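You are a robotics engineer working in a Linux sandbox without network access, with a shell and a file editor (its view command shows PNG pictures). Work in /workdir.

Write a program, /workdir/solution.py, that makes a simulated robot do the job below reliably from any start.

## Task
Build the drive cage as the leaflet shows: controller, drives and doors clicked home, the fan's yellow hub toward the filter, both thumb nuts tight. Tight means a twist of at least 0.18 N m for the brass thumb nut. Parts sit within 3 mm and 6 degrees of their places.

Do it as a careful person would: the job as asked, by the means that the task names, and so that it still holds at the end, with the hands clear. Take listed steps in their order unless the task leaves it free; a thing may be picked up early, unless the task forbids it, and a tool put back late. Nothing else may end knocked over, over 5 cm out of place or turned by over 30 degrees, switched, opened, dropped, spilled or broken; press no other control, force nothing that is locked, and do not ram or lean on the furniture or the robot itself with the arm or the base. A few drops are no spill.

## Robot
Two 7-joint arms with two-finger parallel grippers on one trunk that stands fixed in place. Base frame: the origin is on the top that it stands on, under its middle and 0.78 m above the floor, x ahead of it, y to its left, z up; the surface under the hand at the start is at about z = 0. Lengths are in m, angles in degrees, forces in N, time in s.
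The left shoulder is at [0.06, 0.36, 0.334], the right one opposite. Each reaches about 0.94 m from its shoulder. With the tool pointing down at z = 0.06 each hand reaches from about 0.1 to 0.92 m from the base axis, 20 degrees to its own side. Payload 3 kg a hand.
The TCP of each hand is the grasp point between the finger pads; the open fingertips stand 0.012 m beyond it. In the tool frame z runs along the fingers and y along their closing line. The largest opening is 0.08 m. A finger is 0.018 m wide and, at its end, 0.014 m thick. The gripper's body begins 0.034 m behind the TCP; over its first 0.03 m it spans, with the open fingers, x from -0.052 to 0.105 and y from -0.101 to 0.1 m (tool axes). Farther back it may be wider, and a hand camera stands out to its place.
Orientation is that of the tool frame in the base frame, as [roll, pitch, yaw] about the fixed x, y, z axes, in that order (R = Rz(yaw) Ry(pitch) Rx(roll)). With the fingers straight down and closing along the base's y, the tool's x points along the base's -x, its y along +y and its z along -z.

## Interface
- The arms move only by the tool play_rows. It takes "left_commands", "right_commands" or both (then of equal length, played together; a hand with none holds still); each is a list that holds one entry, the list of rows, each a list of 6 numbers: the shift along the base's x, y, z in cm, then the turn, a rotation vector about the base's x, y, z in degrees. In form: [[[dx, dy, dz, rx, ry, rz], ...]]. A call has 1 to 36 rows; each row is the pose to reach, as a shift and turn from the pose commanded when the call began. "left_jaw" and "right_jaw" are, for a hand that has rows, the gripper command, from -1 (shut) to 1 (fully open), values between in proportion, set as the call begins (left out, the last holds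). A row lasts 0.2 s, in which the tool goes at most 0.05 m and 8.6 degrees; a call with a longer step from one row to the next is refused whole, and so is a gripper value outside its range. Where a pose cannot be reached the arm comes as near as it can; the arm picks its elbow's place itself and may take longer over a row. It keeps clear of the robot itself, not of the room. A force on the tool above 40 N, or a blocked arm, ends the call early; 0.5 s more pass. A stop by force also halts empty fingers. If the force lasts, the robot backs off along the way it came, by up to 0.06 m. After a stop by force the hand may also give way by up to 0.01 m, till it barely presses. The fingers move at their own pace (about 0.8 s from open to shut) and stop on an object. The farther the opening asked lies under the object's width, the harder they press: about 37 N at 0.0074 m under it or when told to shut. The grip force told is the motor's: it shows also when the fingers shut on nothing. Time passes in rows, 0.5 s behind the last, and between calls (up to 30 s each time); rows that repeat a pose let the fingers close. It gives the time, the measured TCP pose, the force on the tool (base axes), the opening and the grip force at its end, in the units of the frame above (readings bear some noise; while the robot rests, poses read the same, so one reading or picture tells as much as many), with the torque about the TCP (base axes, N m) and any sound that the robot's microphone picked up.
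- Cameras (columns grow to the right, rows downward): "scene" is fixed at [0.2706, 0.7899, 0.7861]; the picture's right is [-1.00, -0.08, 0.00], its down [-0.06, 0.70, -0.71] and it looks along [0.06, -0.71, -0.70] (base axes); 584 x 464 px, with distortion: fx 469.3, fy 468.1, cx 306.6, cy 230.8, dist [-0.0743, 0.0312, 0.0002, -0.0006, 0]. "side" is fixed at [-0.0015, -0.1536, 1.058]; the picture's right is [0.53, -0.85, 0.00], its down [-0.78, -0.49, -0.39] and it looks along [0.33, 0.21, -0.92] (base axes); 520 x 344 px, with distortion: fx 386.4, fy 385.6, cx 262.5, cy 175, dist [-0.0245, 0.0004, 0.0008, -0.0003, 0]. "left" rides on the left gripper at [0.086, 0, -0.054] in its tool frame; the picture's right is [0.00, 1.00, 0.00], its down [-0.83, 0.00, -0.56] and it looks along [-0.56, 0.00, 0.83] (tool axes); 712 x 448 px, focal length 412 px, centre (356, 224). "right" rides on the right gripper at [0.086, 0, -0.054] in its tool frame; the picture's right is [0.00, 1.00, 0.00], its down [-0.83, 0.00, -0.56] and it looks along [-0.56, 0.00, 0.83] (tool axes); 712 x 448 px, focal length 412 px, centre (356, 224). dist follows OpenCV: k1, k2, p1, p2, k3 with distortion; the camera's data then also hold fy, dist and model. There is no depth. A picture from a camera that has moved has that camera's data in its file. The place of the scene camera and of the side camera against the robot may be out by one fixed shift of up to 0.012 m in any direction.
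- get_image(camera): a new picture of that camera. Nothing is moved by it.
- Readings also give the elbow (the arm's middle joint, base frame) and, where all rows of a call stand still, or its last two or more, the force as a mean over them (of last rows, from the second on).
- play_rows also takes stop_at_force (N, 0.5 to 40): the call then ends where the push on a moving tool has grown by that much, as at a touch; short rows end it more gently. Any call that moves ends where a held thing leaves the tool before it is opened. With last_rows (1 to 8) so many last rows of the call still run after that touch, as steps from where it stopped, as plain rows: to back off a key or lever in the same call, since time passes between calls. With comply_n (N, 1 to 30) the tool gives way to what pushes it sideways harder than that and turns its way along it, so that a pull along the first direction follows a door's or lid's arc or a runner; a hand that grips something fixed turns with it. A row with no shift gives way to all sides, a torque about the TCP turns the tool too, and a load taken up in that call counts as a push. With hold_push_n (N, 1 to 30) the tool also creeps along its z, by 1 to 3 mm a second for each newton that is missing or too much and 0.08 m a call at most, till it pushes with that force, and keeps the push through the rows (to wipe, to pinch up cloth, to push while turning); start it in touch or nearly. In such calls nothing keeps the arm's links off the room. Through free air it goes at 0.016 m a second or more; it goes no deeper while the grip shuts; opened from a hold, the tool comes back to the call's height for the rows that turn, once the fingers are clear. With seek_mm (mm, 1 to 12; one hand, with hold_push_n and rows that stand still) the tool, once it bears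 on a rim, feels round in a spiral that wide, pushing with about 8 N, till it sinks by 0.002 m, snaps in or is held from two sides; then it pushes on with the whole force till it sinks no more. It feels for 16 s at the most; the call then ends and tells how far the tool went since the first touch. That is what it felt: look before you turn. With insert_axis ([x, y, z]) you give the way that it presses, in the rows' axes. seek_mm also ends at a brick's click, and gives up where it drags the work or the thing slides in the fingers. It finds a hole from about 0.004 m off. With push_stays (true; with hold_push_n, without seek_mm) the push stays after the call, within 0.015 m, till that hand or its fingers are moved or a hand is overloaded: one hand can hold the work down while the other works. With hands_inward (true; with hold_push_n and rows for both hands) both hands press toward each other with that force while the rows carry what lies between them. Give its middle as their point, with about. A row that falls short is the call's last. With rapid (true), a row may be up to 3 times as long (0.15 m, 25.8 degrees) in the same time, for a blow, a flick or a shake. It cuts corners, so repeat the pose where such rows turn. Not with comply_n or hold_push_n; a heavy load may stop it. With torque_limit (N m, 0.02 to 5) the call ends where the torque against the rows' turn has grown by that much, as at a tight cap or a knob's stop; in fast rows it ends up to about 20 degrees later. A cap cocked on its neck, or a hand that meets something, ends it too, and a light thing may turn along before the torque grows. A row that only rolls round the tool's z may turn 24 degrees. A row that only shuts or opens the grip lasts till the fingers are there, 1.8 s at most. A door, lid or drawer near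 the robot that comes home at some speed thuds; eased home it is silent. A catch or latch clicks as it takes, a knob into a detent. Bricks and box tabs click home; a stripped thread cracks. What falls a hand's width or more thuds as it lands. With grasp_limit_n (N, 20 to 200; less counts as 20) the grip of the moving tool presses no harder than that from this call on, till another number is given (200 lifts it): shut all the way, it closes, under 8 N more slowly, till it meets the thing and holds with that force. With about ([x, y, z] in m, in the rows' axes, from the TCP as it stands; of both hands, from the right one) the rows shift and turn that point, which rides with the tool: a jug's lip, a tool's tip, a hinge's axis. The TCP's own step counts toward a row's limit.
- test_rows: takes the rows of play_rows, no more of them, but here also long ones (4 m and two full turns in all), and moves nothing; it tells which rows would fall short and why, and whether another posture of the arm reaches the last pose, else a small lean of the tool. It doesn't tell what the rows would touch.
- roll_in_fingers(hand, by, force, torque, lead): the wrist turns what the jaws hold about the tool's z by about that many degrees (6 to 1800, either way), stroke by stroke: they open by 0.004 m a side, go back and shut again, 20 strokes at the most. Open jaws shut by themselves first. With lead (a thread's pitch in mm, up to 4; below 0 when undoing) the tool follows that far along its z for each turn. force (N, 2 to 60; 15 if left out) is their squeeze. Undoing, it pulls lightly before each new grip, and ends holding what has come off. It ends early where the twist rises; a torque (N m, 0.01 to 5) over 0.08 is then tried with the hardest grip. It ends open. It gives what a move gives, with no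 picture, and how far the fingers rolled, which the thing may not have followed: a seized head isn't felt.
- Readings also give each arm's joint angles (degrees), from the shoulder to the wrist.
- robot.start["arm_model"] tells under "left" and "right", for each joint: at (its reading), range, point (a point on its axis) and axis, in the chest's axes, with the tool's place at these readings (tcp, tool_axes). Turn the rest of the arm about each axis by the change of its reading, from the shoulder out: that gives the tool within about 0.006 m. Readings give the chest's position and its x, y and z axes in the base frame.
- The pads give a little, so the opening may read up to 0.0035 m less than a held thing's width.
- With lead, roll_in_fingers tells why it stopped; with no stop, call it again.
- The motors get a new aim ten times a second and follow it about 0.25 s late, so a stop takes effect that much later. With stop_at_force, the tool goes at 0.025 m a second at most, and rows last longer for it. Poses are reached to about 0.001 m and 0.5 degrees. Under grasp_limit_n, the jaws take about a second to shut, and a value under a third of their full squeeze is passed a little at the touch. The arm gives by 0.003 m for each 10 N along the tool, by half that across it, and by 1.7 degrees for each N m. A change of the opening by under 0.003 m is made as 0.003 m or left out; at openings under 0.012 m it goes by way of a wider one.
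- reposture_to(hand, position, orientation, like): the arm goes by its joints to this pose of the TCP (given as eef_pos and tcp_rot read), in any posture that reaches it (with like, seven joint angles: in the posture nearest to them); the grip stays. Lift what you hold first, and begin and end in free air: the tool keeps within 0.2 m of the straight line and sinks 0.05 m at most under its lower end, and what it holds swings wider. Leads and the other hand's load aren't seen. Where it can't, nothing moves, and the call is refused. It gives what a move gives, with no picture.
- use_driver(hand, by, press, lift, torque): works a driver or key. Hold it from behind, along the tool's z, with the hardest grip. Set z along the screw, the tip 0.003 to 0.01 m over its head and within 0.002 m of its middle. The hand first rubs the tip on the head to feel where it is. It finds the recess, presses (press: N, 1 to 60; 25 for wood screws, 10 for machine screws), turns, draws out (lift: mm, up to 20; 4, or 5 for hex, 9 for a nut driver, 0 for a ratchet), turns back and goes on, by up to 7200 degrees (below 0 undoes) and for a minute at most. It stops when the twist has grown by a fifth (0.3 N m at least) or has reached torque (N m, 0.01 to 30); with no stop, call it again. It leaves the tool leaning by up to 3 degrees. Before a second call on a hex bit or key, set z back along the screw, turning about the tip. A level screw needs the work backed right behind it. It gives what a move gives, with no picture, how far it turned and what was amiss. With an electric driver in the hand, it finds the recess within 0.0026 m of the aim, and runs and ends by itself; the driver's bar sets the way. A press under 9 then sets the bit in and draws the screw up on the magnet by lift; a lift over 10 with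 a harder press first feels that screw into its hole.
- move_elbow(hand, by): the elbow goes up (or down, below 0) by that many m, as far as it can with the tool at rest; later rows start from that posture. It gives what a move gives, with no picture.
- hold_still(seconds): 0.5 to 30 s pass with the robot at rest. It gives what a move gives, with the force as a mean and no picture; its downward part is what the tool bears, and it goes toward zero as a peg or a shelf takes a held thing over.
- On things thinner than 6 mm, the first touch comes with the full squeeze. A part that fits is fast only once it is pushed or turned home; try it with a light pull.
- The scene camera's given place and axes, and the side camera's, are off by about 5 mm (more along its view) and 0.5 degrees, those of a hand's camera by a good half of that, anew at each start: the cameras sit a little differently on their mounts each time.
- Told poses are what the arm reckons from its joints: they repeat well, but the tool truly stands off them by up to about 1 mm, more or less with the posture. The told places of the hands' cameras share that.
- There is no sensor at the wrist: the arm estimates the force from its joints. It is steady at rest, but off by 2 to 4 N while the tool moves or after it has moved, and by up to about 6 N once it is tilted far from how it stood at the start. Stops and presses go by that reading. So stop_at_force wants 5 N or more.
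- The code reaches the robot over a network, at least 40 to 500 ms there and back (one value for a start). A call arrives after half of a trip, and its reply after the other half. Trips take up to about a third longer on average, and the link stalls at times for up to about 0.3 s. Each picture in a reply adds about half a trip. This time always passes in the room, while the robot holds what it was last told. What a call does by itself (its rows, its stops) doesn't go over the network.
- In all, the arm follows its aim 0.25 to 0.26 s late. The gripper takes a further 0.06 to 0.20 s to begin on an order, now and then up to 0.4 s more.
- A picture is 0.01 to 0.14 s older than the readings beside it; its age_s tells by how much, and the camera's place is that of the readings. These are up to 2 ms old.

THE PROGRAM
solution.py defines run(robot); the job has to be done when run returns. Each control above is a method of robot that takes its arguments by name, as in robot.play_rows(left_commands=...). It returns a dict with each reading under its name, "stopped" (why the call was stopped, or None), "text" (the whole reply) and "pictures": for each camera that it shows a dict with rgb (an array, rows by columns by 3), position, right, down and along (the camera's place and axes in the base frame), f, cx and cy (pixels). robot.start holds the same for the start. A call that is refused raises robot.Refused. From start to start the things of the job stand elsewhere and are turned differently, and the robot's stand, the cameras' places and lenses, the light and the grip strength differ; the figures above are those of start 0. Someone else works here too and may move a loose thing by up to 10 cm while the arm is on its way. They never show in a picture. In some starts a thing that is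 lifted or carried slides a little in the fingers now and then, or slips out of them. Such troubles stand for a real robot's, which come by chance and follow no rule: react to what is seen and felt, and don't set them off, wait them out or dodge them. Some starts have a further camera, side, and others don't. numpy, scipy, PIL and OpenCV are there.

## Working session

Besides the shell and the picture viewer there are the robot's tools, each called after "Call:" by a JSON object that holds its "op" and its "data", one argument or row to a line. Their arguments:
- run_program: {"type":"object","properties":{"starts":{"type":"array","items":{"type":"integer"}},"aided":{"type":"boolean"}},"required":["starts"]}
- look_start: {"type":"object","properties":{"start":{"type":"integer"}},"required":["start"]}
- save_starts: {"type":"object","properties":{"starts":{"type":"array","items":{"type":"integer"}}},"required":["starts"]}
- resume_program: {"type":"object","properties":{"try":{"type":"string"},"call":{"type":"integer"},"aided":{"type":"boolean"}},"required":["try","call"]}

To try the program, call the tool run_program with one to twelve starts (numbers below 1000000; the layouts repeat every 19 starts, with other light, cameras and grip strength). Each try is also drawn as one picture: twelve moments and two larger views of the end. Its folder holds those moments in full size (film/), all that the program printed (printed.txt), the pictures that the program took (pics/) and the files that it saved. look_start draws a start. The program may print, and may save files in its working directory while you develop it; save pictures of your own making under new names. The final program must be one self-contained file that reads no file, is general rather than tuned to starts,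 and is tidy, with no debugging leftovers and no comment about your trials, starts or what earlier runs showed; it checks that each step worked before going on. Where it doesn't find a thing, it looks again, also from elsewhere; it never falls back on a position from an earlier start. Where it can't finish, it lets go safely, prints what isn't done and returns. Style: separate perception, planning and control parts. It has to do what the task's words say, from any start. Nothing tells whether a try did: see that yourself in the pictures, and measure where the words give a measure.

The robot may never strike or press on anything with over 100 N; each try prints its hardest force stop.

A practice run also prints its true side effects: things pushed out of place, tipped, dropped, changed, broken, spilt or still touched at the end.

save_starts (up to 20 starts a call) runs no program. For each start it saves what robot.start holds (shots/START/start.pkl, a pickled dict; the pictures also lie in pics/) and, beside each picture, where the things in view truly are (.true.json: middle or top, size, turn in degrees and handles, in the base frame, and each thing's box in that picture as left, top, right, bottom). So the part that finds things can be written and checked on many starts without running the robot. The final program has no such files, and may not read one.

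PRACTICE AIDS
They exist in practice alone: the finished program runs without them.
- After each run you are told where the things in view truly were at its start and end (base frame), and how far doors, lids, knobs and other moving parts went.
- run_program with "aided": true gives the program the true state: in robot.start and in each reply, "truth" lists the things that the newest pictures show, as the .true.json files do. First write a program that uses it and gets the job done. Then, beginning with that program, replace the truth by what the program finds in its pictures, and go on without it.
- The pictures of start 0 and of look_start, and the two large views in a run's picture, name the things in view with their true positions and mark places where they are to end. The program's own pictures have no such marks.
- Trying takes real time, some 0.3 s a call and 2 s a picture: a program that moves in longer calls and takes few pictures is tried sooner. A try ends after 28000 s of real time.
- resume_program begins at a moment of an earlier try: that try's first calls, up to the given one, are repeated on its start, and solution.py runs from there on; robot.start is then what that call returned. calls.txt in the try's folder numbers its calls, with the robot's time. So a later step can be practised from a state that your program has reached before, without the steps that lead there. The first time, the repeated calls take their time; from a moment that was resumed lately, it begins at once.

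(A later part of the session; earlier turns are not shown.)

View /workdir/runs/056_start80/film.png

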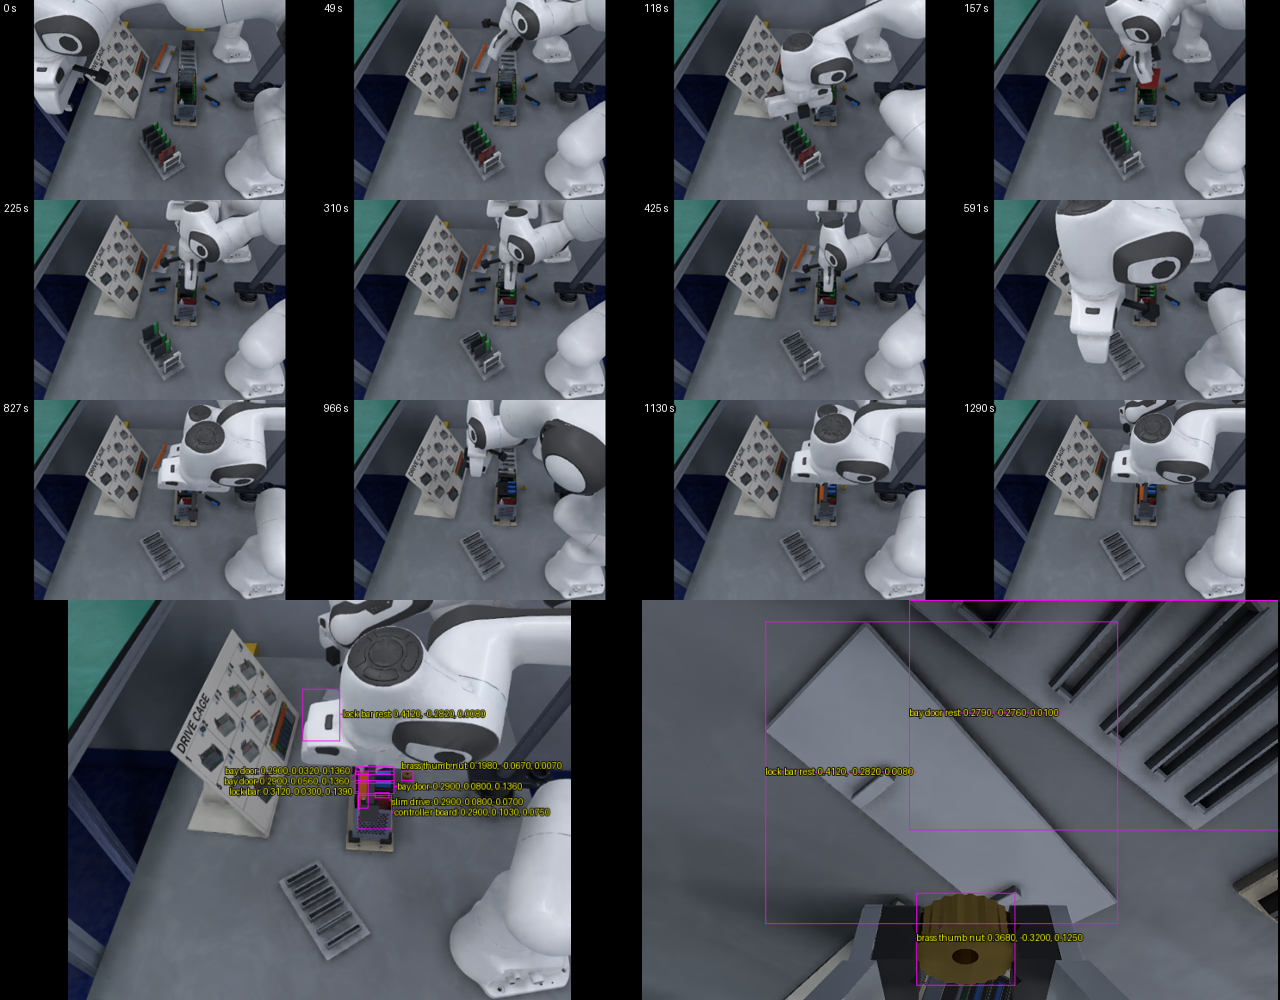

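```bash
cd /workdir; cat src/j_motion.py
```

```text
# ======================================================================================
# Control
# ======================================================================================

EMPTY_GAP = 0.0004  # shut fingers with nothing between them read less than this
TOUCH = 12.0  # newtons for a stop at a touch
NUT_TWIST, NUT_LEAD = 0.3, 1.0  # N m and mm


class Trouble(Exception):
    """A step didn't go as planned."""


class NoWay(Trouble):
    """An arm finds no route, or can't follow a straight line."""


class Refusal(Trouble):
    """The robot refused a call, and nothing has moved."""


def nearest_rotation(matrix):
    left, _, right = np.linalg.svd(np.asarray(matrix, float))
    return left @ right


def row_between(start, pose):
    """A row for play_rows: the shift in centimetres and the rotation vector in degrees."""
    spin = rotation_vector(pose[:3, :3] @ start[:3, :3].T)
    return np.r_[100 * (pose - start)[:3, 3], np.degrees(spin)].tolist()


def camera_axes(data):
    return nearest_rotation(np.c_[data["right"], data["down"], data["along"]])


class Arm:
    """The state of one arm. `aim` is the commanded pose, `tool` the measured one, and `haven` the last one that a
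    route led to."""

    def __init__(self, hand, start):
        self.hand, self.load, self.grasp, self.opening = hand, None, None, 0.08
        chest = frame(start["chest position"], nearest_rotation(np.transpose(start["chest axes"])))
        self.linkage = Linkage(start["arm_model"][hand], chest)
        self.body = ArmBody(self.linkage)
        self.side = np.sign(self.linkage.shoulder[1])
        self.read(start)
        self.aim = self.haven = self.tool
        camera = start["pictures"][hand]
        self.mount = inverse(self.tool) @ frame(camera["position"], camera_axes(camera))

    def read(self, reply):
        def value(name):
            return np.array(reply[f"{self.hand}_{name}"], float)

        self.q, self.gap = value("joint angles"), float(value("finger_gap"))
        self.force = value("force")  #D
        self.tool = frame(value("eef_pos"), Rotation.from_euler("xyz", value("tcp_rot"), degrees=True).as_matrix())
        if self.load:
            self.load.pose = self.tool @ inverse(self.grasp.hold)

    def take(self, thing, grasp):
        """Notes that the fingers hold a thing where it now is."""
        thing.doubts *= thing is self.load
        self.load, self.grasp = thing, copy.copy(grasp)
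        self.grasp.hold = inverse(thing.pose) @ self.tool

    def gear(self):
        """The hand and what it holds, in the tool frame."""
        held = HULLS[self.load.kind].at(inverse(self.grasp.hold)) if self.load else NO_BOXES
        return hand_boxes(self.gap) + held

    def boxes(self):
        return self.body.boxes(self.q) + self.gear().at(self.tool)

    def holds_well(self):
        return self.grasp.fits(self.gap)


class Motion:
    """Moves the arms and takes their pictures."""

    def __init__(self, robot, arms, planner):
        self.robot, self.arms, self.planner = robot, arms, planner
        self.clicks = 0

    def call(self, control, **arguments):
        log_before()  #D
        try:
            reply = getattr(self.robot, control)(**arguments)
        except self.robot.Refused as refusal:
            raise Refusal(f"the robot refused {control}: {refusal}") from refusal
        for arm in self.arms:
            arm.read(reply)
        self.clicks += any(sound in str(reply.get("heard")) for sound in ("snap", "click"))
        log_reply(control, reply)  #D
        return reply

    def snap(self, arm):
        reply = self.robot.get_image(camera=arm.hand)
        data = reply["pictures"][arm.hand]
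        other = self.planner.partner(arm)
        tool = frame(arm.tool[:3, 3], camera_axes(data) @ arm.mount[:3, :3].T)
        fingers = fingers_shape(arm.gap)
        around = MAST + arm.body.base + other.body.base + arm.body.boxes(arm.q, slice(3)) + other.boxes()
        picture = Picture(data, arm.hand, tool, arm.gap,
                          [(fingers, tool), (fingers_shape(other.gap), other.tool), (PALM_SHAPE, other.tool)],
                          [carry(tool, solid.corners) for solid in fingers.solids] + list(around.corners()))
        log_picture(reply, picture)  #D
        return picture

    def move(self, arm, *goals, step=0.04, guard=None, opening=None):
        """Moves in straight lines through the goals. With `guard` it stops where the force has grown by so many
        newtons, and returns whether it got there."""
        poses = trace(arm.aim, *goals, step=step, turn_step=min(8.0, 400 * step))
        while poses:
            start, batch, poses = arm.aim, poses[:35], poses[35:]
            arguments = {f"{arm.hand}_commands": [[row_between(start, pose) for pose in batch + batch[-1:]]]}
            if guard:
                arguments["stop_at_force"] = guard
            if opening is not None:
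                arguments[f"{arm.hand}_jaw"], arm.opening = float(np.clip(opening / 0.04 - 1, -1, 1)), opening
            reply = self.call("play_rows", **arguments)
            stopped, arm.aim = reply["stopped"], batch[-1]
            if stopped:
                self.stopped_on(arm, trace(start, *batch, step=0.2 * MM), stopped)
                if guard and "the force on the tool" in stopped:
                    return False
                raise Trouble(f"the {arm.hand} arm was stopped: {stopped}")
            distance, angle = gap_between(arm.aim, arm.tool)
            if "out of reach" in reply["text"] and (distance > 0.002 or angle > 1.5):
                arm.aim = arm.tool
                raise NoWay(f"the {arm.hand} arm fell short")
        return True

    @staticmethod
    def stopped_on(arm, line, why):
        """After a stop the commanded pose is the measured one, or the nearest to it on the line."""
        nearest = min(line, key=lambda pose: np.linalg.norm(pose[:3, 3] - arm.tool[:3, 3]))
        arm.aim = nearest if "row's line" in why else arm.tool

    def set_fingers(self, arm, opening):
        if abs(opening - arm.gap) > MM:
            self.move(arm, arm.aim, opening=opening)

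    def wipe(self, arm, offset, push):
        """Slides the tool sideways over what it touches, pressing down on it, and lifts it off."""
        rows = [[*(100 * share * offset), 0, 0, 0, 0] for share in np.clip(np.linspace(-0.3, 1.1, 22), 0, 1)]
        self.call("play_rows", hold_push_n=push, insert_axis=[0, 0, -1], **{f"{arm.hand}_commands": [rows]})
        log(" wiped", arm.tool, arm.force)  #D
        self.call("play_rows", **{f"{arm.hand}_commands": [[[0, 0, 2, 0, 0, 0]] * 3]})
        arm.aim = arm.tool

    def screw(self, arm, degrees):
        """Turns a nut between the fingers clockwise, following its thread. Returns whether the twist rose."""
        reply = self.call("roll_in_fingers", hand=arm.hand, by=float(degrees), force=15, torque=NUT_TWIST,
                          lead=NUT_LEAD)
        self.note_roll(arm)
        log(" roll", reply["text"][:reply["text"].index("t: ")], reply["stopped"], arm.tool)  #D
        return "rose to the torque" in reply["text"]

    def wrench(self, arm, torque):
        """Grips a nut hard and turns it slowly by a few degrees. Returns whether the twist reached a torque."""
        spare = arm.linkage.range[6, 1] - arm.q[6]
        self.move(arm, arm.aim @ turn("z", min(0.0, spare - 45)), opening=NUT_OPENING)
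        self.move(arm, arm.aim, opening=0.0)
        gripped, rows = arm.gap > 0.015, [[0, 0, 0, 0, 0, -angle] for angle in range(1, 17)]
        reply = self.call("play_rows", torque_limit=torque, **{f"{arm.hand}_commands": [rows]})
        self.note_roll(arm)
        self.move(arm, arm.aim, opening=NUT_OPENING)
        return gripped and "the torque grew" in str(reply["stopped"])

    @staticmethod
    def note_roll(arm):
        arm.aim = frame(arm.tool[:3, 3], (arm.aim @ turn("z", heading(inverse(arm.aim) @ arm.tool)))[:3, :3])
        arm.opening = arm.gap

    def swing(self, arm, posture, pose):
        """Goes by the joints to a pose. Returns False if the robot refuses."""
        try:
            reply = self.call("reposture_to", hand=arm.hand, position=pose[:3, 3].tolist(), like=posture.tolist(),
                              orientation=Rotation.from_matrix(pose[:3, :3]).as_euler("xyz", degrees=True).tolist())
        except Refusal:
            log("refused", arm.hand, arm.q, posture, traceback.format_exc().splitlines()[-1][-260:])  #D
            return False
        log(" swing", arm.hand, np.abs(arm.q - posture).max())  #D
        distance, angle = gap_between(pose, arm.tool)
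        arm.aim = pose
        if reply["stopped"] or distance > 0.004 or angle > 2.5:
            arm.aim = arm.tool
            raise Trouble(f"the {arm.hand} arm didn't get there: {reply['stopped']}")
        arm.haven = pose
        return True

    def swing_partly(self, arm, posture):
        """Goes as much of the way to a posture as the robot agrees to. Returns False if that is none."""
        return any(self.swing(arm, q, arm.linkage.state(q)[0][0])
                   for q in (arm.q + share * (posture - arm.q) for share in (0.5, 0.25)) if np.abs(q - arm.q).max() > 6)

    def reach(self, way, may_disturb=True):
        """Brings an arm to the start of a way. The other arm stands aside where it is too near."""
        arm, planner = way.arm, self.planner
        partner, room, banned, refused = planner.partner(arm), planner.room([arm.load]), [], False
        needed = planner.whole_sweep(arm, way.postures, way.gear)
        for _ in range(14):
            around = room if may_disturb else room + partner.boxes().grown(8)
            near = planner.shortcut(way, around)
            route = [] if near is not None else planner.route(arm, way.postures[0], arm.gear(), around, banned)
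            if route is None:
                break
            postures = near if near is not None else np.vstack(list(map(joint_trace, [arm.q] + route, route)))
            if may_disturb and not self.stand_aside(partner, needed + planner.whole_sweep(arm, postures, arm.gear())):
                may_disturb = False
                if not (self.stand_aside(partner, needed) or self.park(arm) and self.stand_aside(partner, needed)):
                    break
            elif near is not None:
                self.move(arm, way.poses[0])
                return
            elif self.swing(arm, route[0], way.poses[0] if len(route) == 1 else arm.linkage.state(route[0])[0][0]):
                if len(route) == 1:
                    return
                banned = []
            elif may_disturb and not refused:
                refused = True
                self.park(partner, (needed + planner.whole_sweep(arm, postures, arm.gear())).grown(80))
            elif not self.swing_partly(arm, route[0]):
                banned.append(route[0])
        raise NoWay(f"there is no free way for the {arm.hand} arm")

    def reach_any(self, ways, may_disturb=True):
        """Goes to the first of a few ways that there is a route to; returns it, or None."""
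        for way in itertools.islice(ways, 4):
            try:
                self.reach(way, may_disturb)
                return way
            except NoWay:
                pass
        return None

    def park(self, arm, avoid=NO_BOXES):
        """Takes an arm to a waiting posture outside some room. Returns False if it can't."""
        ways = self.planner.parkings(arm, avoid + self.planner.partner(arm).boxes().grown(12))
        return self.reach_any(ways, may_disturb=False) is not None

    def stand_aside(self, arm, needed):
        """Gets an arm out of the room that the other one needs, by a wide margin if that is possible."""
        return (needed.clears(arm.boxes(), 0.025) or self.park(arm, needed.grown(35))
                or needed.clears(arm.boxes(), 0.7 * ARMS_MARGIN) or self.park(arm, needed.grown(ARMS_MARGIN / MM)))

    def rise(self, arm):
        """Takes a hand up into free air by the first of some straight ways that is clear."""
        room = self.planner.room([arm.load])
        for back in (0.0, 0.04, 0.1):
            away = arm.aim @ shift(z=-back)
            poses = [away, raised(away, arm.gear())]
            hands = hand_boxes(arm.gap).at(trace(arm.aim, *poses))
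            if hands.clearance(room) > min(0.0, hand_boxes(arm.gap).at(arm.aim).clearance(room)) - MM:
                break
        else:
            poses = [raised(arm.aim, arm.gear())]
        try:
            self.move(arm, *poses, step=0.02)
        except NoWay:
            self.park(arm)
        if not self.planner.sweep(arm, arm.q, arm.gear()).clears(room, -5 * MM):
            self.move(arm, arm.haven, step=0.02, guard=TOUCH)
```

```bash
cd /workdir; cat src/i_planner.py
```

```text
# --- Ways for the arms.

CRUISE = 0.19  # nothing but the leaflet is higher than this
HOVER = 0.008  # a part is lined up this far over its mouth
LIFT = 0.025  # a part that is picked up is raised this far with care
FINGERTIP = 0.0122
NUT_OPENING, NUT_HOLD = 0.036, 0.0105  # the fingers around a nut on its stud, and the TCP over its middle
NUT_START = 0.005  # a nut meets the thread a little more than this over its seat
PRESS_POINTS = {"controller": (-3.2, 0, 55), "drive": (0, 0, 50), "fan": (0, 0, 35), "filter": (0, -16, 64.2),
                "door": (0, -11, 14.4), "bar": (0, 0, 4)}
AIMS = ("ready", "upright", "elsewhere")  # why a part is set down: to go in next, to turn it, or only to free it
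ROUTE_MARGIN, LINK_MARGIN, ARMS_MARGIN, WRIST_MARGIN, COLUMN_MARGIN = 0.015, 0.005, 0.015, 0.032, 0.029
EASY = 1.6  # a way that takes more effort is a last resort
MOST_LEAN = 52  # degrees from straight down
DRAG = 0.045  # how far a part that no hand can take is dragged at a time
PATIENCE = 10.0  # seconds of computing after which a search for ways makes do with what it has
PARKING_SPOTS = ((0.4, 0.42, 0.42), (0.3, 0.42, 0.55), (0.25, 0.42, 0.7), (0.25, 0.3, 0.7), (0.3, 0.58, 0.62))


def trace(start, *goals, step=0.012, turn_step=6.0):
    """Poses in even steps along straight lines through the goals."""
    poses = []
    for goal in goals:
        distance, angle = gap_between(start, goal)
        count = int(max(1, np.ceil(distance / step), np.ceil(angle / turn_step)))
        poses += blend(start, goal, np.arange(1, count + 1) / count)
        start = goal
    return poses


def joint_trace(a, b):
    """Postures in even steps from one to another."""
    return a + np.linspace(0, 1, 2 + int(np.abs(b - a).max() / 4))[:, None] * (b - a)


def raised(pose, gear, height=CRUISE):
    """The pose straight above, at which all of the gear is at least at that height."""
    return shift(z=max(0.0, height - gear.at(pose).bottom())) @ pose


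def spread_out(postures, apart):
    """Those postures that differ by so many degrees from all before them."""
    kept = np.ones(len(postures), bool)
    for index, posture in enumerate(postures):
        if kept[index]:
            kept[index + 1:] &= np.abs(postures[index + 1:] - posture).max(1) > apart
    return postures[kept]


def patiently(options):
    """Yields options until too much time has been spent on them."""
    end = time.process_time() + 3 * PATIENCE
    return itertools.takewhile(lambda _: time.process_time() < end, options)


def lean_of(tool):
    return 180 - tilt_of(tool)


def resting(kind, pose):
    """The pose in which a part is turned the same way, and touches the table under the origin."""
    turned = frame((0, 0, 0), pose[:3, :3])
    return shift(z=-carry(turned, SHAPES[kind].corners)[:, 2].min()) @ turned


class Way:
    """A stretch of tool poses. The arm comes to the first one through free air with `gear` (its hand and load),
    and goes on in straight lines; `checks` are pairs of boxes (hand, room) that must stay apart there."""

    def __init__(self, arm, poses, gear, checks=()):
        self.arm, self.poses, self.gear, self.checks = arm, poses, gear, checks
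        self.postures, self.cost, self.effort = None, np.inf, np.inf  # the effort leaves out the journey to it


class Planner:
    def __init__(self, scene, arms):
        self.scene, self.arms = scene, arms
        self.stows = {arm: self.find_stows(arm) for arm in arms}

    def room(self, without=()):
        return sum((arm.body.base for arm in self.arms), self.scene.boxes(without))

    def partner(self, arm):
        return next(other for other in self.arms if other is not arm)

    @staticmethod
    def sweep(arm, postures, gear):
        """The room that an arm and its gear take in some postures, without the shoulder."""
        return arm.body.boxes(postures, slice(1, None)) + gear.at(arm.linkage.state(postures)[0])

    def whole_sweep(self, arm, postures, gear):
        return self.sweep(arm, postures, gear) + arm.body.boxes(postures, slice(1))

    def find_stows(self, arm):
        """Postures in which an arm can wait, the easiest first, each with the room that it takes."""
        postures = [spread_out(arm.linkage.postures(shift(x, y * arm.side, z) @ DOWN), 18) for x, y, z in PARKING_SPOTS]
        costs = np.concatenate([arm.linkage.strain(q) + 0.12 * rank for rank, q in enumerate(postures)])
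        return [(q, self.sweep(arm, q, hand_boxes(0.08)), arm.body.boxes(q, slice(1)))
                for q in np.vstack(postures)[np.argsort(costs)][:np.sum(costs < 1.6)] if abs(q[0]) < 100]

    def free_stows(self, arm, avoid, room):
        """Yields the rank and posture of each stow that stays clear of both rooms."""
        for rank, (posture, limb, shoulder) in enumerate(self.stows[arm]):
            if avoid.clears(shoulder) and avoid.clears(limb) and limb.clears(room, 0.02):
                yield rank, posture

    def hindrance(self, way, postures, room):
        """What it costs to get the other arm out of a way; infinite where that can't be done."""
        needed = self.whole_sweep(way.arm, postures, way.gear).grown(ARMS_MARGIN / MM + 4)
        return next((0.3 * (rank > 0) for rank, _ in self.free_stows(self.partner(way.arm), needed, room)), np.inf)

    def crowding(self, way, postures):
        """What it costs that the wrist comes close to the robot's fixed parts, and the hand to the other arm's column,
        from which the robot holds it off."""
        other, wrist = self.partner(way.arm).body, way.arm.body.boxes(postures, slice(3, None))
        palms = PALM.at(trace(way.poses[0], *way.poses, step=0.02))
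        return (60 * (WRIST_MARGIN - wrist.clearance(other.base + MAST, WRIST_MARGIN))
                + 150 * (COLUMN_MARGIN - palms.clearance(other.column, COLUMN_MARGIN)))

    def paths(self, way, starts):
        return way.arm.linkage.follow(starts, trace(way.poses[0], *way.poses[1:], step=0.04, turn_step=10))

    def solve(self, way, room, avoid=None):
        """Chooses the postures for a way. Returns it, or None where there are none. The other arm is taken to
        stand aside, unless the room that it keeps is given as `avoid`."""
        arm, linkage, room = way.arm, way.arm.linkage, room + (avoid or NO_BOXES)
        headroom = way.gear.at(way.poses[0]).clearance(room, far=ROUTE_MARGIN + 0.003)
        if headroom < 0.007 or not all(hand.clears(around, HAND_MARGIN) for hand, around in way.checks):
            return None
        paths = self.paths(way, spread_out(linkage.postures(way.poses[0]), 8))
        journeys = np.abs(paths[:, 0] - arm.q).max(1) / 300
        costs = (linkage.strain(paths.reshape(-1, 7)).reshape(paths.shape[:2]).max(1) + journeys
                 + 30 * (ROUTE_MARGIN + 0.003 - headroom))
        for batch in np.split(np.argsort(costs), [2, 12]):
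            batch = batch[costs[batch] < min(way.cost, 4.0)]
            gaps = arm.body.gaps(paths[batch], room, ROUTE_MARGIN + 0.003)
            for index, gap in zip(batch, gaps):
                cost = costs[index] + 30 * (ROUTE_MARGIN + 0.003 - gap[0])
                if (gap.min() > LINK_MARGIN and gap[0] > 0.007 and cost < way.cost
                        and (avoid is None or avoid.clears(arm.body.boxes(paths[index], slice(1))))):
                    cost += self.crowding(way, paths[index])
                    cost += 0.0 if avoid else self.hindrance(way, paths[index], room)
                    if cost < way.cost:
                        way.postures, way.cost, way.effort = paths[index], cost, cost - journeys[index]
        return way if way.postures is not None else None

    def shortcut(self, way, room):
        """The postures of a short straight move to the start of a way, where that does as well as a route."""
        arm = way.arm
        distance, angle = gap_between(arm.aim, way.poses[0])
        if distance > 0.2 or angle > 45:
            return None
        paths = self.paths(Way(arm, [arm.aim] + way.poses, way.gear), arm.q)
        onward = paths[:, -len(way.postures):].reshape(-1, 7)
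        margin = min(ROUTE_MARGIN, arm.gear().at([arm.aim, way.poses[0]]).clearance(room) - MM)
        if (not len(paths) or arm.linkage.strain(onward).max() > way.cost + 0.3
                or arm.body.gaps(paths, room, 0.01).min() < LINK_MARGIN
                or not arm.gear().at(trace(arm.aim, way.poses[0])).clears(room, margin)):
            return None
        return paths[0]

    # Routes through free air: straight lines in the joints.

    def passable(self, arm, a, b, gear, room, margin):
        postures = joint_trace(a, b)
        points = arm.linkage.state(postures)[0][:, :3, 3]
        line = unit(points[-1] - points[0])
        along = np.clip((points - points[0]) @ line, 0, np.linalg.norm(points[-1] - points[0]))
        return (np.linalg.norm(points - points[0] - np.outer(along, line), axis=1).max() < 0.17
                and points[:, 2].min() > points[[0, -1], 2].min() - 0.035
                and self.sweep(arm, postures, gear).clears(room, margin))

    def stopovers(self, arm, goal, gear, room, count):
        """Free postures that a route to the goal may pass through: above both ends, and around the line between."""
        lifted = [q for end in (arm.q, goal) for tool in arm.linkage.state(end)[0] for path in arm.linkage.follow(
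            end, [shift(z=z) @ tool for z in (0.04, 0.08, 0.12, 0.16)]) for q in path[2::2]]
        random = np.random.default_rng(count)
        shares = random.uniform(-0.1, 1.1, (6 * count, 1))
        spread = np.array([18, 18, 14, 18, 14, 18, 20]) * np.linspace(0.4, 1.0 + count / 60, len(shares))[:, None]
        postures = arm.q + shares * (goal - arm.q) + spread * random.normal(size=spread.shape)
        tools, most = arm.linkage.state(postures)[0], max(1.6, *arm.linkage.strain(np.array([arm.q, goal])))
        postures = postures[(arm.linkage.leeway(postures) > 8) & (tools[:, 2, 2] < -0.4) & (tools[:, 2, 3] > CRUISE)
                            & (arm.linkage.strain(postures) < most)]
        postures = [*lifted, *(stow[0] for stow in self.stows[arm][:3]), *postures]
        return list(itertools.islice((q for q in postures if self.sweep(arm, q, gear).clears(room, 0.02)), count))

    def route(self, arm, goal, gear, room, banned=()):
        """The postures by which the arm gets to a goal posture, or None. It doesn't begin with a banned one."""
        margin = min(ROUTE_MARGIN, self.sweep(arm, np.array([arm.q, goal]), gear).clearance(room) - 0.002)
        if margin < -0.012:
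            return None
        if not banned and self.passable(arm, arm.q, goal, gear, room, margin):
            return [goal]
        for count in (40, 120):
            stops = [arm.q, goal] + self.stopovers(arm, goal, gear, room, count)
            queue, reached = [(0.0, 0.0, [0])], set()
            while queue:
                _, cost, path = heapq.heappop(queue)
                a, b = stops[path[-2:][0]], stops[path[-1]]
                if (path[-1] in reached or len(path) == 2 and any(np.abs(b - q).max() < 1 for q in banned)
                        or len(path) > 1 and not self.passable(arm, a, b, gear, room, margin)):
                    continue
                if path[-1] == 1:
                    return [stops[i] for i in path[1:]]
                reached.add(path[-1])
                for index in set(range(len(stops))) - reached:
                    total = cost + 30 + np.abs(stops[index] - b).max()
                    onward = np.abs(goal - stops[index]).max() + 30 * (index != 1)
                    heapq.heappush(queue, (total + 1.3 * onward, total, path + [index]))
        return None

    # Ways to look, to stand aside, to pick and to place.

    def viewings(self, arm, target, views, blinds=NO_BOXES, avoid=None):
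        """Yields the ways to those views (distance, heading, pitch from straight down) that can be taken."""
        room = self.room([self.partner(arm).load])
        for distance, yaw, pitch in views:
            optic = np.degrees(np.arccos(arm.mount[2, 2]))
            tool = turn("z", yaw) @ turn("y", optic - pitch) @ DOWN
            camera = tool @ arm.mount
            tool[:3, 3] = target - distance * camera[:3, 2] - camera[:3, 3]
            ray = Boxes.spanning((pm(1), pm(1), (20, distance / MM - 60))).at(tool @ arm.mount)
            if ray.clears(blinds):
                way = self.solve(Way(arm, [tool], arm.gear()), room, avoid)
                if way and way.cost < 2.0:
                    yield way

    def observings(self, way, place):
        """Yields ways for the other hand to see a part that comes along a way into its place, by its face."""
        other, cage = self.partner(way.arm), self.scene.cage
        target = carry(cage.pose, [*place.pose[:2, 3], RIM * MM + 0.03])
        yaw = -other.side * abs(heading(cage.pose))
        views = [(d, yaw + more, pitch) for pitch, more, d in grid((55, 45), (0, 20, -20, 45, -45), (0.33, 0.4))]
        avoid = (self.sweep(way.arm, way.postures, way.gear) + way.arm.boxes()).grown(12)
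        return self.viewings(other, target, views, PALM.at(way.poses[1]), avoid)

    def parkings(self, arm, avoid):
        """Yields ways to postures that leave the room `avoid` free."""
        for _, posture in self.free_stows(arm, avoid, self.room([arm.load])):
            way = Way(arm, list(arm.linkage.state(posture)[0]), arm.gear())
            way.postures, way.cost = posture[None], -np.inf
            yield way

    def picking(self, arm, thing, grasp):
        """The way to a grasp from where the hand's camera sees it, and up again: aslant where something hangs over
        the hand, and outward close to the arm's own base."""
        tool, hand = thing.pose @ grasp.hold, hand_boxes(grasp.opening)
        room, others, gear = self.room(), self.room([thing]), HULLS[thing.kind].at(inverse(grasp.hold)) + hand
        back, outward = -tool[:3, 2], (tool[:3, 3] - arm.linkage.shoulder)[:2]
        lifted, top = shift(z=LIFT) @ tool, raised(tool, gear)
        aslant = shift(*back[:2] * min(0.15, (top - lifted)[2, 3] / back[2])) @ top
        if (not hand.at(trace(lifted, top)).clears(others, 2 * MM)
                and gear.at(trace(lifted, aslant)).clears(others, 2 * MM)):
            top = aslant
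        options = [(away, top, hand) for away in (back * max(0.11, 0.2 - tool[2, 3]), back * 0.11,
                                                  unit(back + UP) * 0.12, UP * 0.12)]
        if np.linalg.norm(outward) < 0.28:
            options += [(back * far, shift(*unit(outward) * 0.13) @ top, gear) for far in (0.11, 0.07)]
        for away, end, rising in options:
            entry = shift(*away) @ tool
            checks = [(hand.at(trace(entry, tool)), room), (hand.at(lifted) + rising.at(trace(lifted, end)), others)]
            if way := self.solve(Way(arm, [entry, tool, lifted, end], hand, checks), room):
                return way
        return None

    def lowest_rise(self, arm, grasp, place, seated):
< truncated lines 269-314 >
...NG))
        return self.handiest(ways, last)

    def lowerings(self, arm, thing):
        """Yields ways straight down onto free spots of the table, for a part whose hold isn't known."""
        room, others, size = self.room([thing]), self.neighbours(thing), thing.shape.radius / MM
        gear = hand_boxes(arm.gap) + Boxes.spanning((pm(size), pm(size), (0, 2 * size)))
        for spots in np.split(self.free_spots(arm, thing), [4, 10]):
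            for lean, spot, yaw in grid(both_ways(25), spots, both_ways(45, 90, 135) + (180,)):
                tool = shift(*spot) @ turn("z", yaw) @ turn("y", lean) @ DOWN
                tool = shift(z=2 * MM - hand_boxes(0.08).at(tool).bottom()) @ tool
                down = trace(shift(z=0.2) @ tool, tool)
                checks = [(hand_boxes(0.08).at(down), room), (arm.gear().grown(10).at(down), others)]
                if way := self.solve(Way(arm, [raised(tool, gear, 0.05), tool], arm.gear(), checks), room):
                    yield way

    def grasp_options(self, thing, arms, grasps=None, margin=1.3 * HAND_MARGIN):
        """Triples of a cost, an arm and a grasp that leaves the hand clear of everything, the likeliest first."""
        grasps = grasps_of(thing.kind) if grasps is None else grasps
        grasps, best = [grasp for grasp in grasps if lean_of(thing.pose @ grasp.hold) < MOST_LEAN], {}
        for grasp, gap in zip(grasps, hand_room(grasps, thing.pose, self.room([thing]))):
            cost = grasp.cost + (lean_of(thing.pose @ grasp.hold) / 50) ** 2 + max(0.0, 0.002 - gap) * 100
            if gap > margin and cost < best.get(grasp.family, (np.inf,))[0]:
                best[grasp.family] = cost, grasp
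        options = [(cost + max(0.0, -thing.pose[1, 3] * arm.side) * 3 + self.distrust(thing, arm, grasp), arm, grasp)
                   for cost, grasp in best.values() for arm in arms]
        return sorted(options, key=lambda option: option[0])

    @staticmethod
    def distrust(thing, arm, grasp):
        """What counts against a grasp from the failed tries of the same one, and of any from the same direction."""
        return sum(0.6 * (tried.family == grasp.family) + 0.6 * (tried.hold[:3, 2] @ grasp.hold[:3, 2] > 0.985)
                   for other, tried in thing.tries if other is arm)

    def grasp_again(self, arm, thing, grasp, planned):
        """The grasp of the same family for a part that was seen anew; None if the part is far from where it was
        planned for, or if none fits."""
        if thing.kind == "nut":
            thing.pose = thing.pose @ turn("z", heading(inverse(thing.pose) @ planned))
        distance, angle = gap_between(planned, thing.pose)
        if distance > 0.015 or angle > 12:
            return None
        family = [g for g in (rough_grasps(thing, grasp.family) if grasp.rough else grasps_of(thing.kind))
                  if g.family == grasp.family and gap_between(thing.pose @ g.hold, planned @ grasp.hold)[1] < 15]
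        options = self.grasp_options(thing, [arm], family) or self.grasp_options(thing, [arm], family, HAND_MARGIN / 2)
        return options[0][2] if options else None

    def fetching(self, thing, place, arms, last=None, enough=0.0):
        """The best arm, grasp and way to pick a part so that it can go straight into its place."""
        best = (np.inf, None)
        for cost, arm, grasp in self.grasp_options(thing, arms):
            cost += 0.0 if arm is last else 0.3
            if cost + 0.5 < best[0] and thing.misfits.count((arm, grasp.family)) < 2:
                placing = self.placing(arm, thing.kind, grasp, place)
                way = placing and self.picking(arm, thing, grasp)
                if way and cost + way.cost + placing.cost < best[0]:
                    best = cost + way.cost + placing.cost, (thing, grasp, way)
                    if best[0] < enough:
                        break
        return best

    def next_pick(self, things, place, last):
        """The part, grasp and way to pick next: for the place if one will do, else to set it down in a better way.
        None if no hand can take any of the things."""
        options = [self.fetching(thing, place, self.arms, last) for thing in things]
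        if plan := min(options, key=lambda option: option[0], default=(np.inf, None))[1]:
            return plan
        put_off = {aim: [] for aim in AIMS}
        for aim in AIMS:
            rough = aim == "elsewhere" or place.kind == "nut"
            options = [(*option, thing) for thing in things
                       for option in self.grasp_options(thing, self.arms, rough_grasps(thing) if rough else None)]
            for _, thing, grasp, way in self.easiest_first(options, aim):
                if way.effort > EASY or thing.set_down and aim == "elsewhere":
                    put_off[aim].append((thing, grasp, way))
                elif self.setting_down(way.arm, thing, grasp, place, aim):
                    return thing, grasp, way
        return next(((thing, grasp, way) for aim in AIMS for thing, grasp, way in patiently(put_off[aim])
                     if self.setting_down(way.arm, thing, grasp, place, aim)), None)

    def easiest_first(self, options, aim):
        """Yields the options (cost, arm, grasp, thing) that serve an aim with their ways, by their total cost."""
        solved, end = [], time.process_time() + 3 * PATIENCE
        for cost, arm, grasp, thing in sorted(options, key=lambda option: option[0]):
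            if solved and time.process_time() > end:
                break
            while solved and solved[0][0] < cost + 0.8:
                yield solved.pop(0)
            way = self.stances_for(thing, grasp, aim) and self.picking(arm, thing, grasp)
            if way:
                solved = sorted(solved + [(cost + way.cost, thing, grasp, way)], key=lambda option: option[0])
        yield from patiently(solved)

    @staticmethod
    def stances_for(thing, grasp, aim):
        """The poses at the table's origin in which a grasp can set a part down for an aim, the most upright first.
        A nut is turned about the fingers' line as far as it will go, and then tips onto its rim or its hub."""
        tilt, anyhow = tilt_of(thing.pose), aim == "elsewhere"
        if thing.kind == "nut" and grasp.rough:
            limit = {"ready": 62, "upright": min(105, tilt - 30), "elsewhere": 181}[aim]
            poses = [resting("nut", turn("y", lean) @ DOWN @ inverse(grasp.hold)) for lean in range(-50, 51, 2)]
            poses = sorted((p for p in poses if tilt_of(p) < limit and (not anyhow or stays("nut", p))), key=tilt_of)
        else:
            limit = {"ready": 45 if thing.kind == "door" else 95, "upright": tilt - 10, "elsewhere": tilt + 10}[aim]
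            poses = [s.pose for s in sorted(STANCES[thing.kind], key=lambda s: s.tilt) if s.steady and s.tilt < limit]
            if anyhow and tilt > 20:
                poses.append(resting(thing.kind, thing.pose))
        hand, fall = hand_boxes(grasp.released()), 15 * MM if anyhow and thing.kind not in ("door", "nut") else 2 * MM
        poses = (p for p in poses if lean_of(p @ grasp.hold) < MOST_LEAN and hand.at(p @ grasp.hold).bottom() > -fall)
        return list(itertools.islice(poses, 1 if thing.kind == "nut" else None))

    def neighbours(self, thing):
        """The room of all else that stands on the table."""
        fixed = sum((arm.body.base for arm in self.arms), MAST + Boxes.dots(self.scene.clutter))
        return sum((other.boxes() for other in self.scene.things if other is not thing), fixed)

    def free_spots(self, arm, thing):
        """Points on the table with room around them: those that have the most and lie well for the arm first."""
        (near, far), (right, left) = self.scene.extent
        xs, ys = np.arange(max(near, 0.15), far - 0.08, 0.03), np.arange(right + 0.08, left - 0.08, 0.03)
        points = np.array(grid(xs, ys))
        probes = Boxes.spanning((pm(1), pm(1), (2, 100))).at([shift(x, y) for x, y in points])
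        gaps, spots = probes.clearances(self.neighbours(thing), far=0.12), []
        costs = (np.linalg.norm(points - [0.48, 0.25 * arm.side], axis=1) - 3 * gaps
                 + 0.5 * np.linalg.norm(points - thing.pose[:2, 3], axis=1) + 0.3 * (gaps < thing.shape.radius + 0.015))
        for index in np.argsort(costs):
            apart = all(np.linalg.norm(points[index] - spot) > 0.07 for spot in spots)
            if apart and gaps[index] > thing.shape.radius / 2 + 0.02:
                spots.append(points[index])
        return np.reshape(spots, (-1, 2))

    def setting_down(self, arm, thing, grasp, place, aim):
        """A pose on the table that serves an aim, and the way to set the part down in it; None if there is none."""
        room, others, hand = self.room([thing]), self.neighbours(thing), hand_boxes(grasp.released())
        gear, now = hand + HULLS[thing.kind].at(inverse(grasp.hold)), thing.pose @ grasp.hold
        best, tolerated, end = (np.inf, None), 2.2, time.process_time() + PATIENCE
        for stance, spot in grid(self.stances_for(thing, grasp, aim), self.free_spots(arm, thing)[:12]):
            poses = [shift(*spot) @ turn("z", yaw) @ stance for yaw in range(0, 360, 30)]
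            for pose in sorted(poses, key=lambda p: gap_between(p @ grasp.hold, now)[1]):
                tool = shift(z=max(0.8 * MM, MM - hand.at(pose @ grasp.hold).bottom())) @ pose @ grasp.hold
                entry, away = raised(tool, gear, 0.1), tool @ shift(z=-0.11)
                checks = [(hand.at(trace(entry, tool, away)), room), (HULLS[thing.kind].grown(12).at(pose), others)]
                way = time.process_time() < end and self.solve(Way(arm, [entry, tool, away], gear, checks), room)
                if way and way.effort < 1.3 and way.cost + 0.9 < best[0]:
                    effort = self.effort_from(thing, pose, place, aim) if stays(thing.kind, pose) else 1.0
                    cost = way.cost + (min(effort, 2.5) if aim == "elsewhere" else effort) + sum(
                        np.all(np.array(gap_between(pose, former)) < (0.05, 45)) for former in thing.set_down)
                    best = (cost, (pose, way)) if cost < best[0] else best
            if best[0] < tolerated:
                break
            tolerated += 0.4 * (best[1] is not None)
        return best[1]

    def effort_from(self, thing, pose, place, aim):
        """How hard it is to pick a part up from a pose: for its place, or else to turn it more upright."""
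        now, thing.pose = thing.pose, pose
        try:
            plan = self.fetching(thing, place, self.arms, enough=3.0)[1]
            if plan:
                hands = hand_boxes(plan[1].opening).at([shift(z=0.01) @ tool for tool in plan[2].poses])
                return plan[2].effort + 150 * (0.008 - hands.clearance(self.room([thing]), far=0.008))
            if aim == "ready":
                return np.inf
            options = [(*option, thing) for option in self.grasp_options(thing, self.arms)]
            return next((0.5 + way.effort for *_, way in self.easiest_first(options, "upright")), np.inf)
        finally:
            thing.pose = now

    def drag_shifts(self, thing):
        """Shifts over the table that run a part into nothing: first those that leave the most room around it, last
        those that take it back to where it was dragged from."""
        others, hull, (low, high) = self.neighbours(thing), thing.boxes(), np.transpose(self.scene.extent)
        now, down, shifts = min(hull.clearance(others), 0.0), shift(z=MM - hull.bottom()), []
        for yaw in range(0, 360, 20):
            step = shift(*turn("z", yaw)[:3, 0] * DRAG)
            end = carry(step @ thing.pose, thing.shape.centre)[:2]
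            on_table = np.all((end > low + 0.08) & (end < high - 0.08))
            if on_table and hull.at(trace(np.eye(4), step)).clears(others, now - MM):
                gap = hull.at(down @ step).clearance(others, far=0.1)
                returns = sum(np.linalg.norm(end - former) < 0.8 * DRAG for former in self.scene.dragged_from)
                shifts.append((gap + 0.05 * min(np.linalg.norm(end), 0.45) - 0.1 * returns, step))
        return [step for _, step in sorted(shifts, key=lambda option: -option[0])]

    @staticmethod
    def touches(thing):
        """Poses in which shut fingertips bear on top of a part; upright ones near its middle first."""
        skin, middle, points = carry(thing.pose, skin_of(thing.kind)), carry(thing.pose, thing.shape.centre), []
        for point in middle[:2] + np.array(grid(*[both_ways(0.012, 0.024, 0.036, 0.048, 0.07)] * 2)):
            around = [skin[np.linalg.norm(skin[:, :2] - point - offset, axis=1) < 0.004, 2].max(initial=-1.0)
                      for offset in grid(*[pm(0.005)] * 2)]
            if min(around) > 0 and np.ptp(around) < 0.005:
                points.append([*point, np.mean(around)])
        leans = (*both_ways(21, 27), 45)
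        tools = [turn("z", yaw) @ turn("y", lean) @ DOWN for yaw, lean in grid(range(0, 360, 15), leans)]
        tips = [finger_boxes(0.0).at(tool).corners().reshape(-1, 3) for tool in tools]
        tools = [shift(*-tip[tip[:, 2] < tip[:, 2].min() + MM].mean(0)) @ tool for tool, tip in zip(tools, tips)]
        touches = sorted((shift(*point) @ tool for point, tool in grid(points, tools)),
                         key=lambda touch: 15 * np.linalg.norm(touch[:2, 3] - middle[:2]) + lean_of(touch) / 50)
        return np.reshape(touches, (-1, 4, 4))

    def next_drag(self, things):
        """The first of some things that can be dragged without toppling, and the way to do it; None if none can."""
        lying = (thing for thing in things if thing.kind in ("door", "nut") or tilt_of(thing.pose) > 20)
        return next(((thing, way) for thing in lying if (way := self.dragging(thing))), None)

    def dragging(self, thing):
        """The way of shut fingertips onto a part and along with it into more room: above it, on it, and moved.
        A touch that has been tried isn't tried again."""
        hand, room = hand_boxes(0.0), self.room([thing])

        def gaps(poses):
            return hand.at(poses).clearances(room, far=0.005).reshape(len(poses), len(hand)).min(1)

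        touches, steps = self.touches(thing), self.drag_shifts(thing)[:8]
        for former in self.scene.dragged_by:
            touches = touches[np.linalg.norm((touches - former) * [1, 1, 1, 30], axis=(1, 2)) > 1]
        touches = touches[gaps(touches) > 3 * MM]
        for step in patiently(steps + [shift(*step[:3, 3] / 2) for step in steps]):
            for touch in touches[gaps(step @ touches) > 3 * MM][:30]:
                poses = [raised(touch, hand), touch, step @ touch, raised(step @ touch, hand)]
                checks = [(hand.at(trace(*poses)), room)]
                if way := self.handiest([Way(arm, poses, hand, checks) for arm in self.arms], None):
                    return way
        return None
```

```bash
cd /workdir; sed -n 500,597p runs/056_start80/calls.txt | awk '{printf "%s %s %s; ", $1,$2,$4} END{print ""}'; ls runs/056_start80/pics | tail -20; sed -n 266,316p src/i_planner.py
```

```text
500 1023.0 play_rows; 501 1024.4 play_rows; 502 1029.7 reposture_to; 503 1031.4 reposture_to; 504 1031.6 get_image; 505 1035.4 play_rows; 506 1035.7 get_image; 507 1038.5 play_rows; 508 1040.0 play_rows; 509 1041.4 play_rows; 510 1043.3 play_rows; 511 1045.4 play_rows; 512 1049.6 reposture_to; 513 1051.6 reposture_to; 514 1054.5 reposture_to; 515 1054.7 get_image; 516 1055.1 get_image; 517 1057.0 play_rows; 518 1060.2 play_rows; 519 1060.4 get_image; 520 1060.8 get_image; 521 1061.6 get_image; 522 1062.0 get_image; 523 1064.6 play_rows; 524 1064.8 get_image; 525 1065.2 get_image; 526 1066.9 play_rows; 527 1068.4 play_rows; 528 1069.8 play_rows; 529 1071.1 play_rows; 530 1072.3 play_rows; 531 1072.5 get_image; 532 1072.9 get_image; 533 1076.4 reposture_to; 534 1078.0 play_rows; 535 1079.5 play_rows; 536 1081.7 play_rows; 537 1086.0 play_rows; 538 1087.2 play_rows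; 539 1088.3 play_rows; 540 1089.4 play_rows; 541 1089.7 get_image; 542 1090.0 get_image; 543 1091.8 play_rows; 544 1094.1 reposture_to; 545 1094.4 get_image; 546 1100.4 play_rows; 547 1100.6 get_image; 548 1103.3 play_rows; 549 1104.8 play_rows; 550 1106.2 play_rows; 551 1108.2 play_rows; 552 1110.3 play_rows; 553 1113.3 reposture_to; 554 1115.6 reposture_to; 555 1118.1 reposture_to; 556 1118.4 get_image; 557 1118.8 get_image; 558 1120.6 play_rows; 559 1122.8 play_rows; 560 1123.0 get_image; 561 1123.4 get_image; 562 1125.2 play_rows; 563 1127.1 play_rows; 564 1128.5 play_rows; 565 1129.8 play_rows; 566 1131.0 play_rows; 567 1131.2 get_image; 568 1131.5 get_image; 569 1133.6 play_rows; 570 1135.2 play_rows; 571 1137.5 play_rows; 572 1141.8 play_rows; 573 1143.0 play_rows; 574 1144.3 play_rows; 575 1145.5 play_rows; 576 1145.7 get_image; 577 1146.1 get_image; 578 1151.5 play_rows; 579 1154.6 reposture_to; 580 1154.8 get_image; 581 1159.2 play_rows; 582 1159.5 get_image; 583 1164.5 play_rows; 584 1166.1 play_rows; 585 1167.5 play_rows; 586 1169.4 play_rows; 587 1173.3 play_rows; 588 1174.9 play_rows; 589 1176.3 play_rows; 590 1180.1 play_rows; 591 1181.7 play_rows; 592 1183.7 play_rows; 593 1187.5 play_rows; 594 1189.1 play_rows; 595 1191.1 play_rows; 596 1195.0 play_rows; 597 1196.6 play_rows; 
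609_right.json
609_right.png
610_left.json
610_left.png
613_right.json
613_right.png
614_left.json
614_left.png
621_left.json
621_left.png
622_right.json
622_right.png
630_left.json
630_left.png
631_right.json
631_right.png
634_right.json
634_right.png
636_right.json
636_right.png
        return None

    def lowest_rise(self, arm, grasp, place, seated):
        """How far over its seat a part still is where the hand can take it no lower; None if that is too high."""
        rises = np.arange(place.drop, (NUT_START if place.kind == "nut" else 0) - 1e-6, -MM)
        hands = hand_boxes(grasp.released()).at([shift(z=z) @ seated @ grasp.hold for z in rises])
        free = hands.clearances(self.room([arm.load]), far=0.004).reshape(len(rises), -1).min(1)
        count = np.cumprod(free > 1.5 * HAND_MARGIN).sum()
        return rises[count - 1] if count else None

    def placing(self, arm, kind, grasp, place, symmetries=None):
        """The way that brings a held part over its place and as far down as the hand can go."""
        if grasp.rough or kind == "nut" and lean_of(grasp.hold) > 9:
            return None
        room, hand = self.room([arm.load]), hand_boxes(grasp.released())
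        gear, best = hand + HULLS[kind].at(inverse(grasp.hold)), None
        for symmetry in symmetries or place.symmetries:
            seated = self.scene.cage.pose @ place.pose @ symmetry
            rise = self.lowest_rise(arm, grasp, place, seated)
            if rise is not None:
                lowest, hover = (shift(z=z) @ seated @ grasp.hold for z in (rise, place.entry + HOVER))
                entry = raised(hover, gear)
                way = self.solve(Way(arm, [entry, hover, lowest], gear, [(hand.at(trace(entry, hover)), room)]), room)
                if way and (best is None or way.cost < best.cost):
                    way.symmetry, best = symmetry, way
        return best

    def handiest(self, ways, last):
        """Of some ways the one that is easiest, with the arm that was used last if that will do."""
        room = self.room()
        return min(filter(None, (self.solve(way, room) for way in ways)), default=None,
                   key=lambda way: way.cost + (way.arm is not last) + gap_between(way.arm.aim, way.poses[0])[1] / 100)

    def pressing(self, thing, rise, last):
        """The way of shut fingertips onto a part that stands over its seat: above it, touching it, and home."""
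        hand, point, ways = hand_boxes(0.0), np.array(PRESS_POINTS[thing.kind]) * MM + FINGERTIP * UP, []
        for arm, yaw in grid(self.arms, (90, -90, 0, 180)):
            home = thing.pose @ shift(*point) @ turn("z", yaw) @ DOWN
            touch = shift(z=max(rise, 0.0)) @ home
            checks = [(hand.at(shift(z=-2 * MM) @ home), self.room([thing]))]
            ways.append(Way(arm, [raised(touch, hand), touch, home], hand_boxes(arm.gap), checks))
        return self.handiest(ways, last)

    def screwing(self, nut, rise, last):
        """The way of open fingers down around a nut on its stud, with room for the wrist to roll."""
        hand, ways = hand_boxes(NUT_OPENING), []
        for arm, yaw in grid(self.arms, range(0, 360, 45)):
            tool = shift(*nut.pose[:3, 3]) @ shift(z=max(rise, 0.0) + NUT_HOLD) @ turn("z", yaw) @ DOWN
            ways.append(Way(arm, [raised(tool, hand), tool], hand + ROLLING))
        return self.handiest(ways, last)
```

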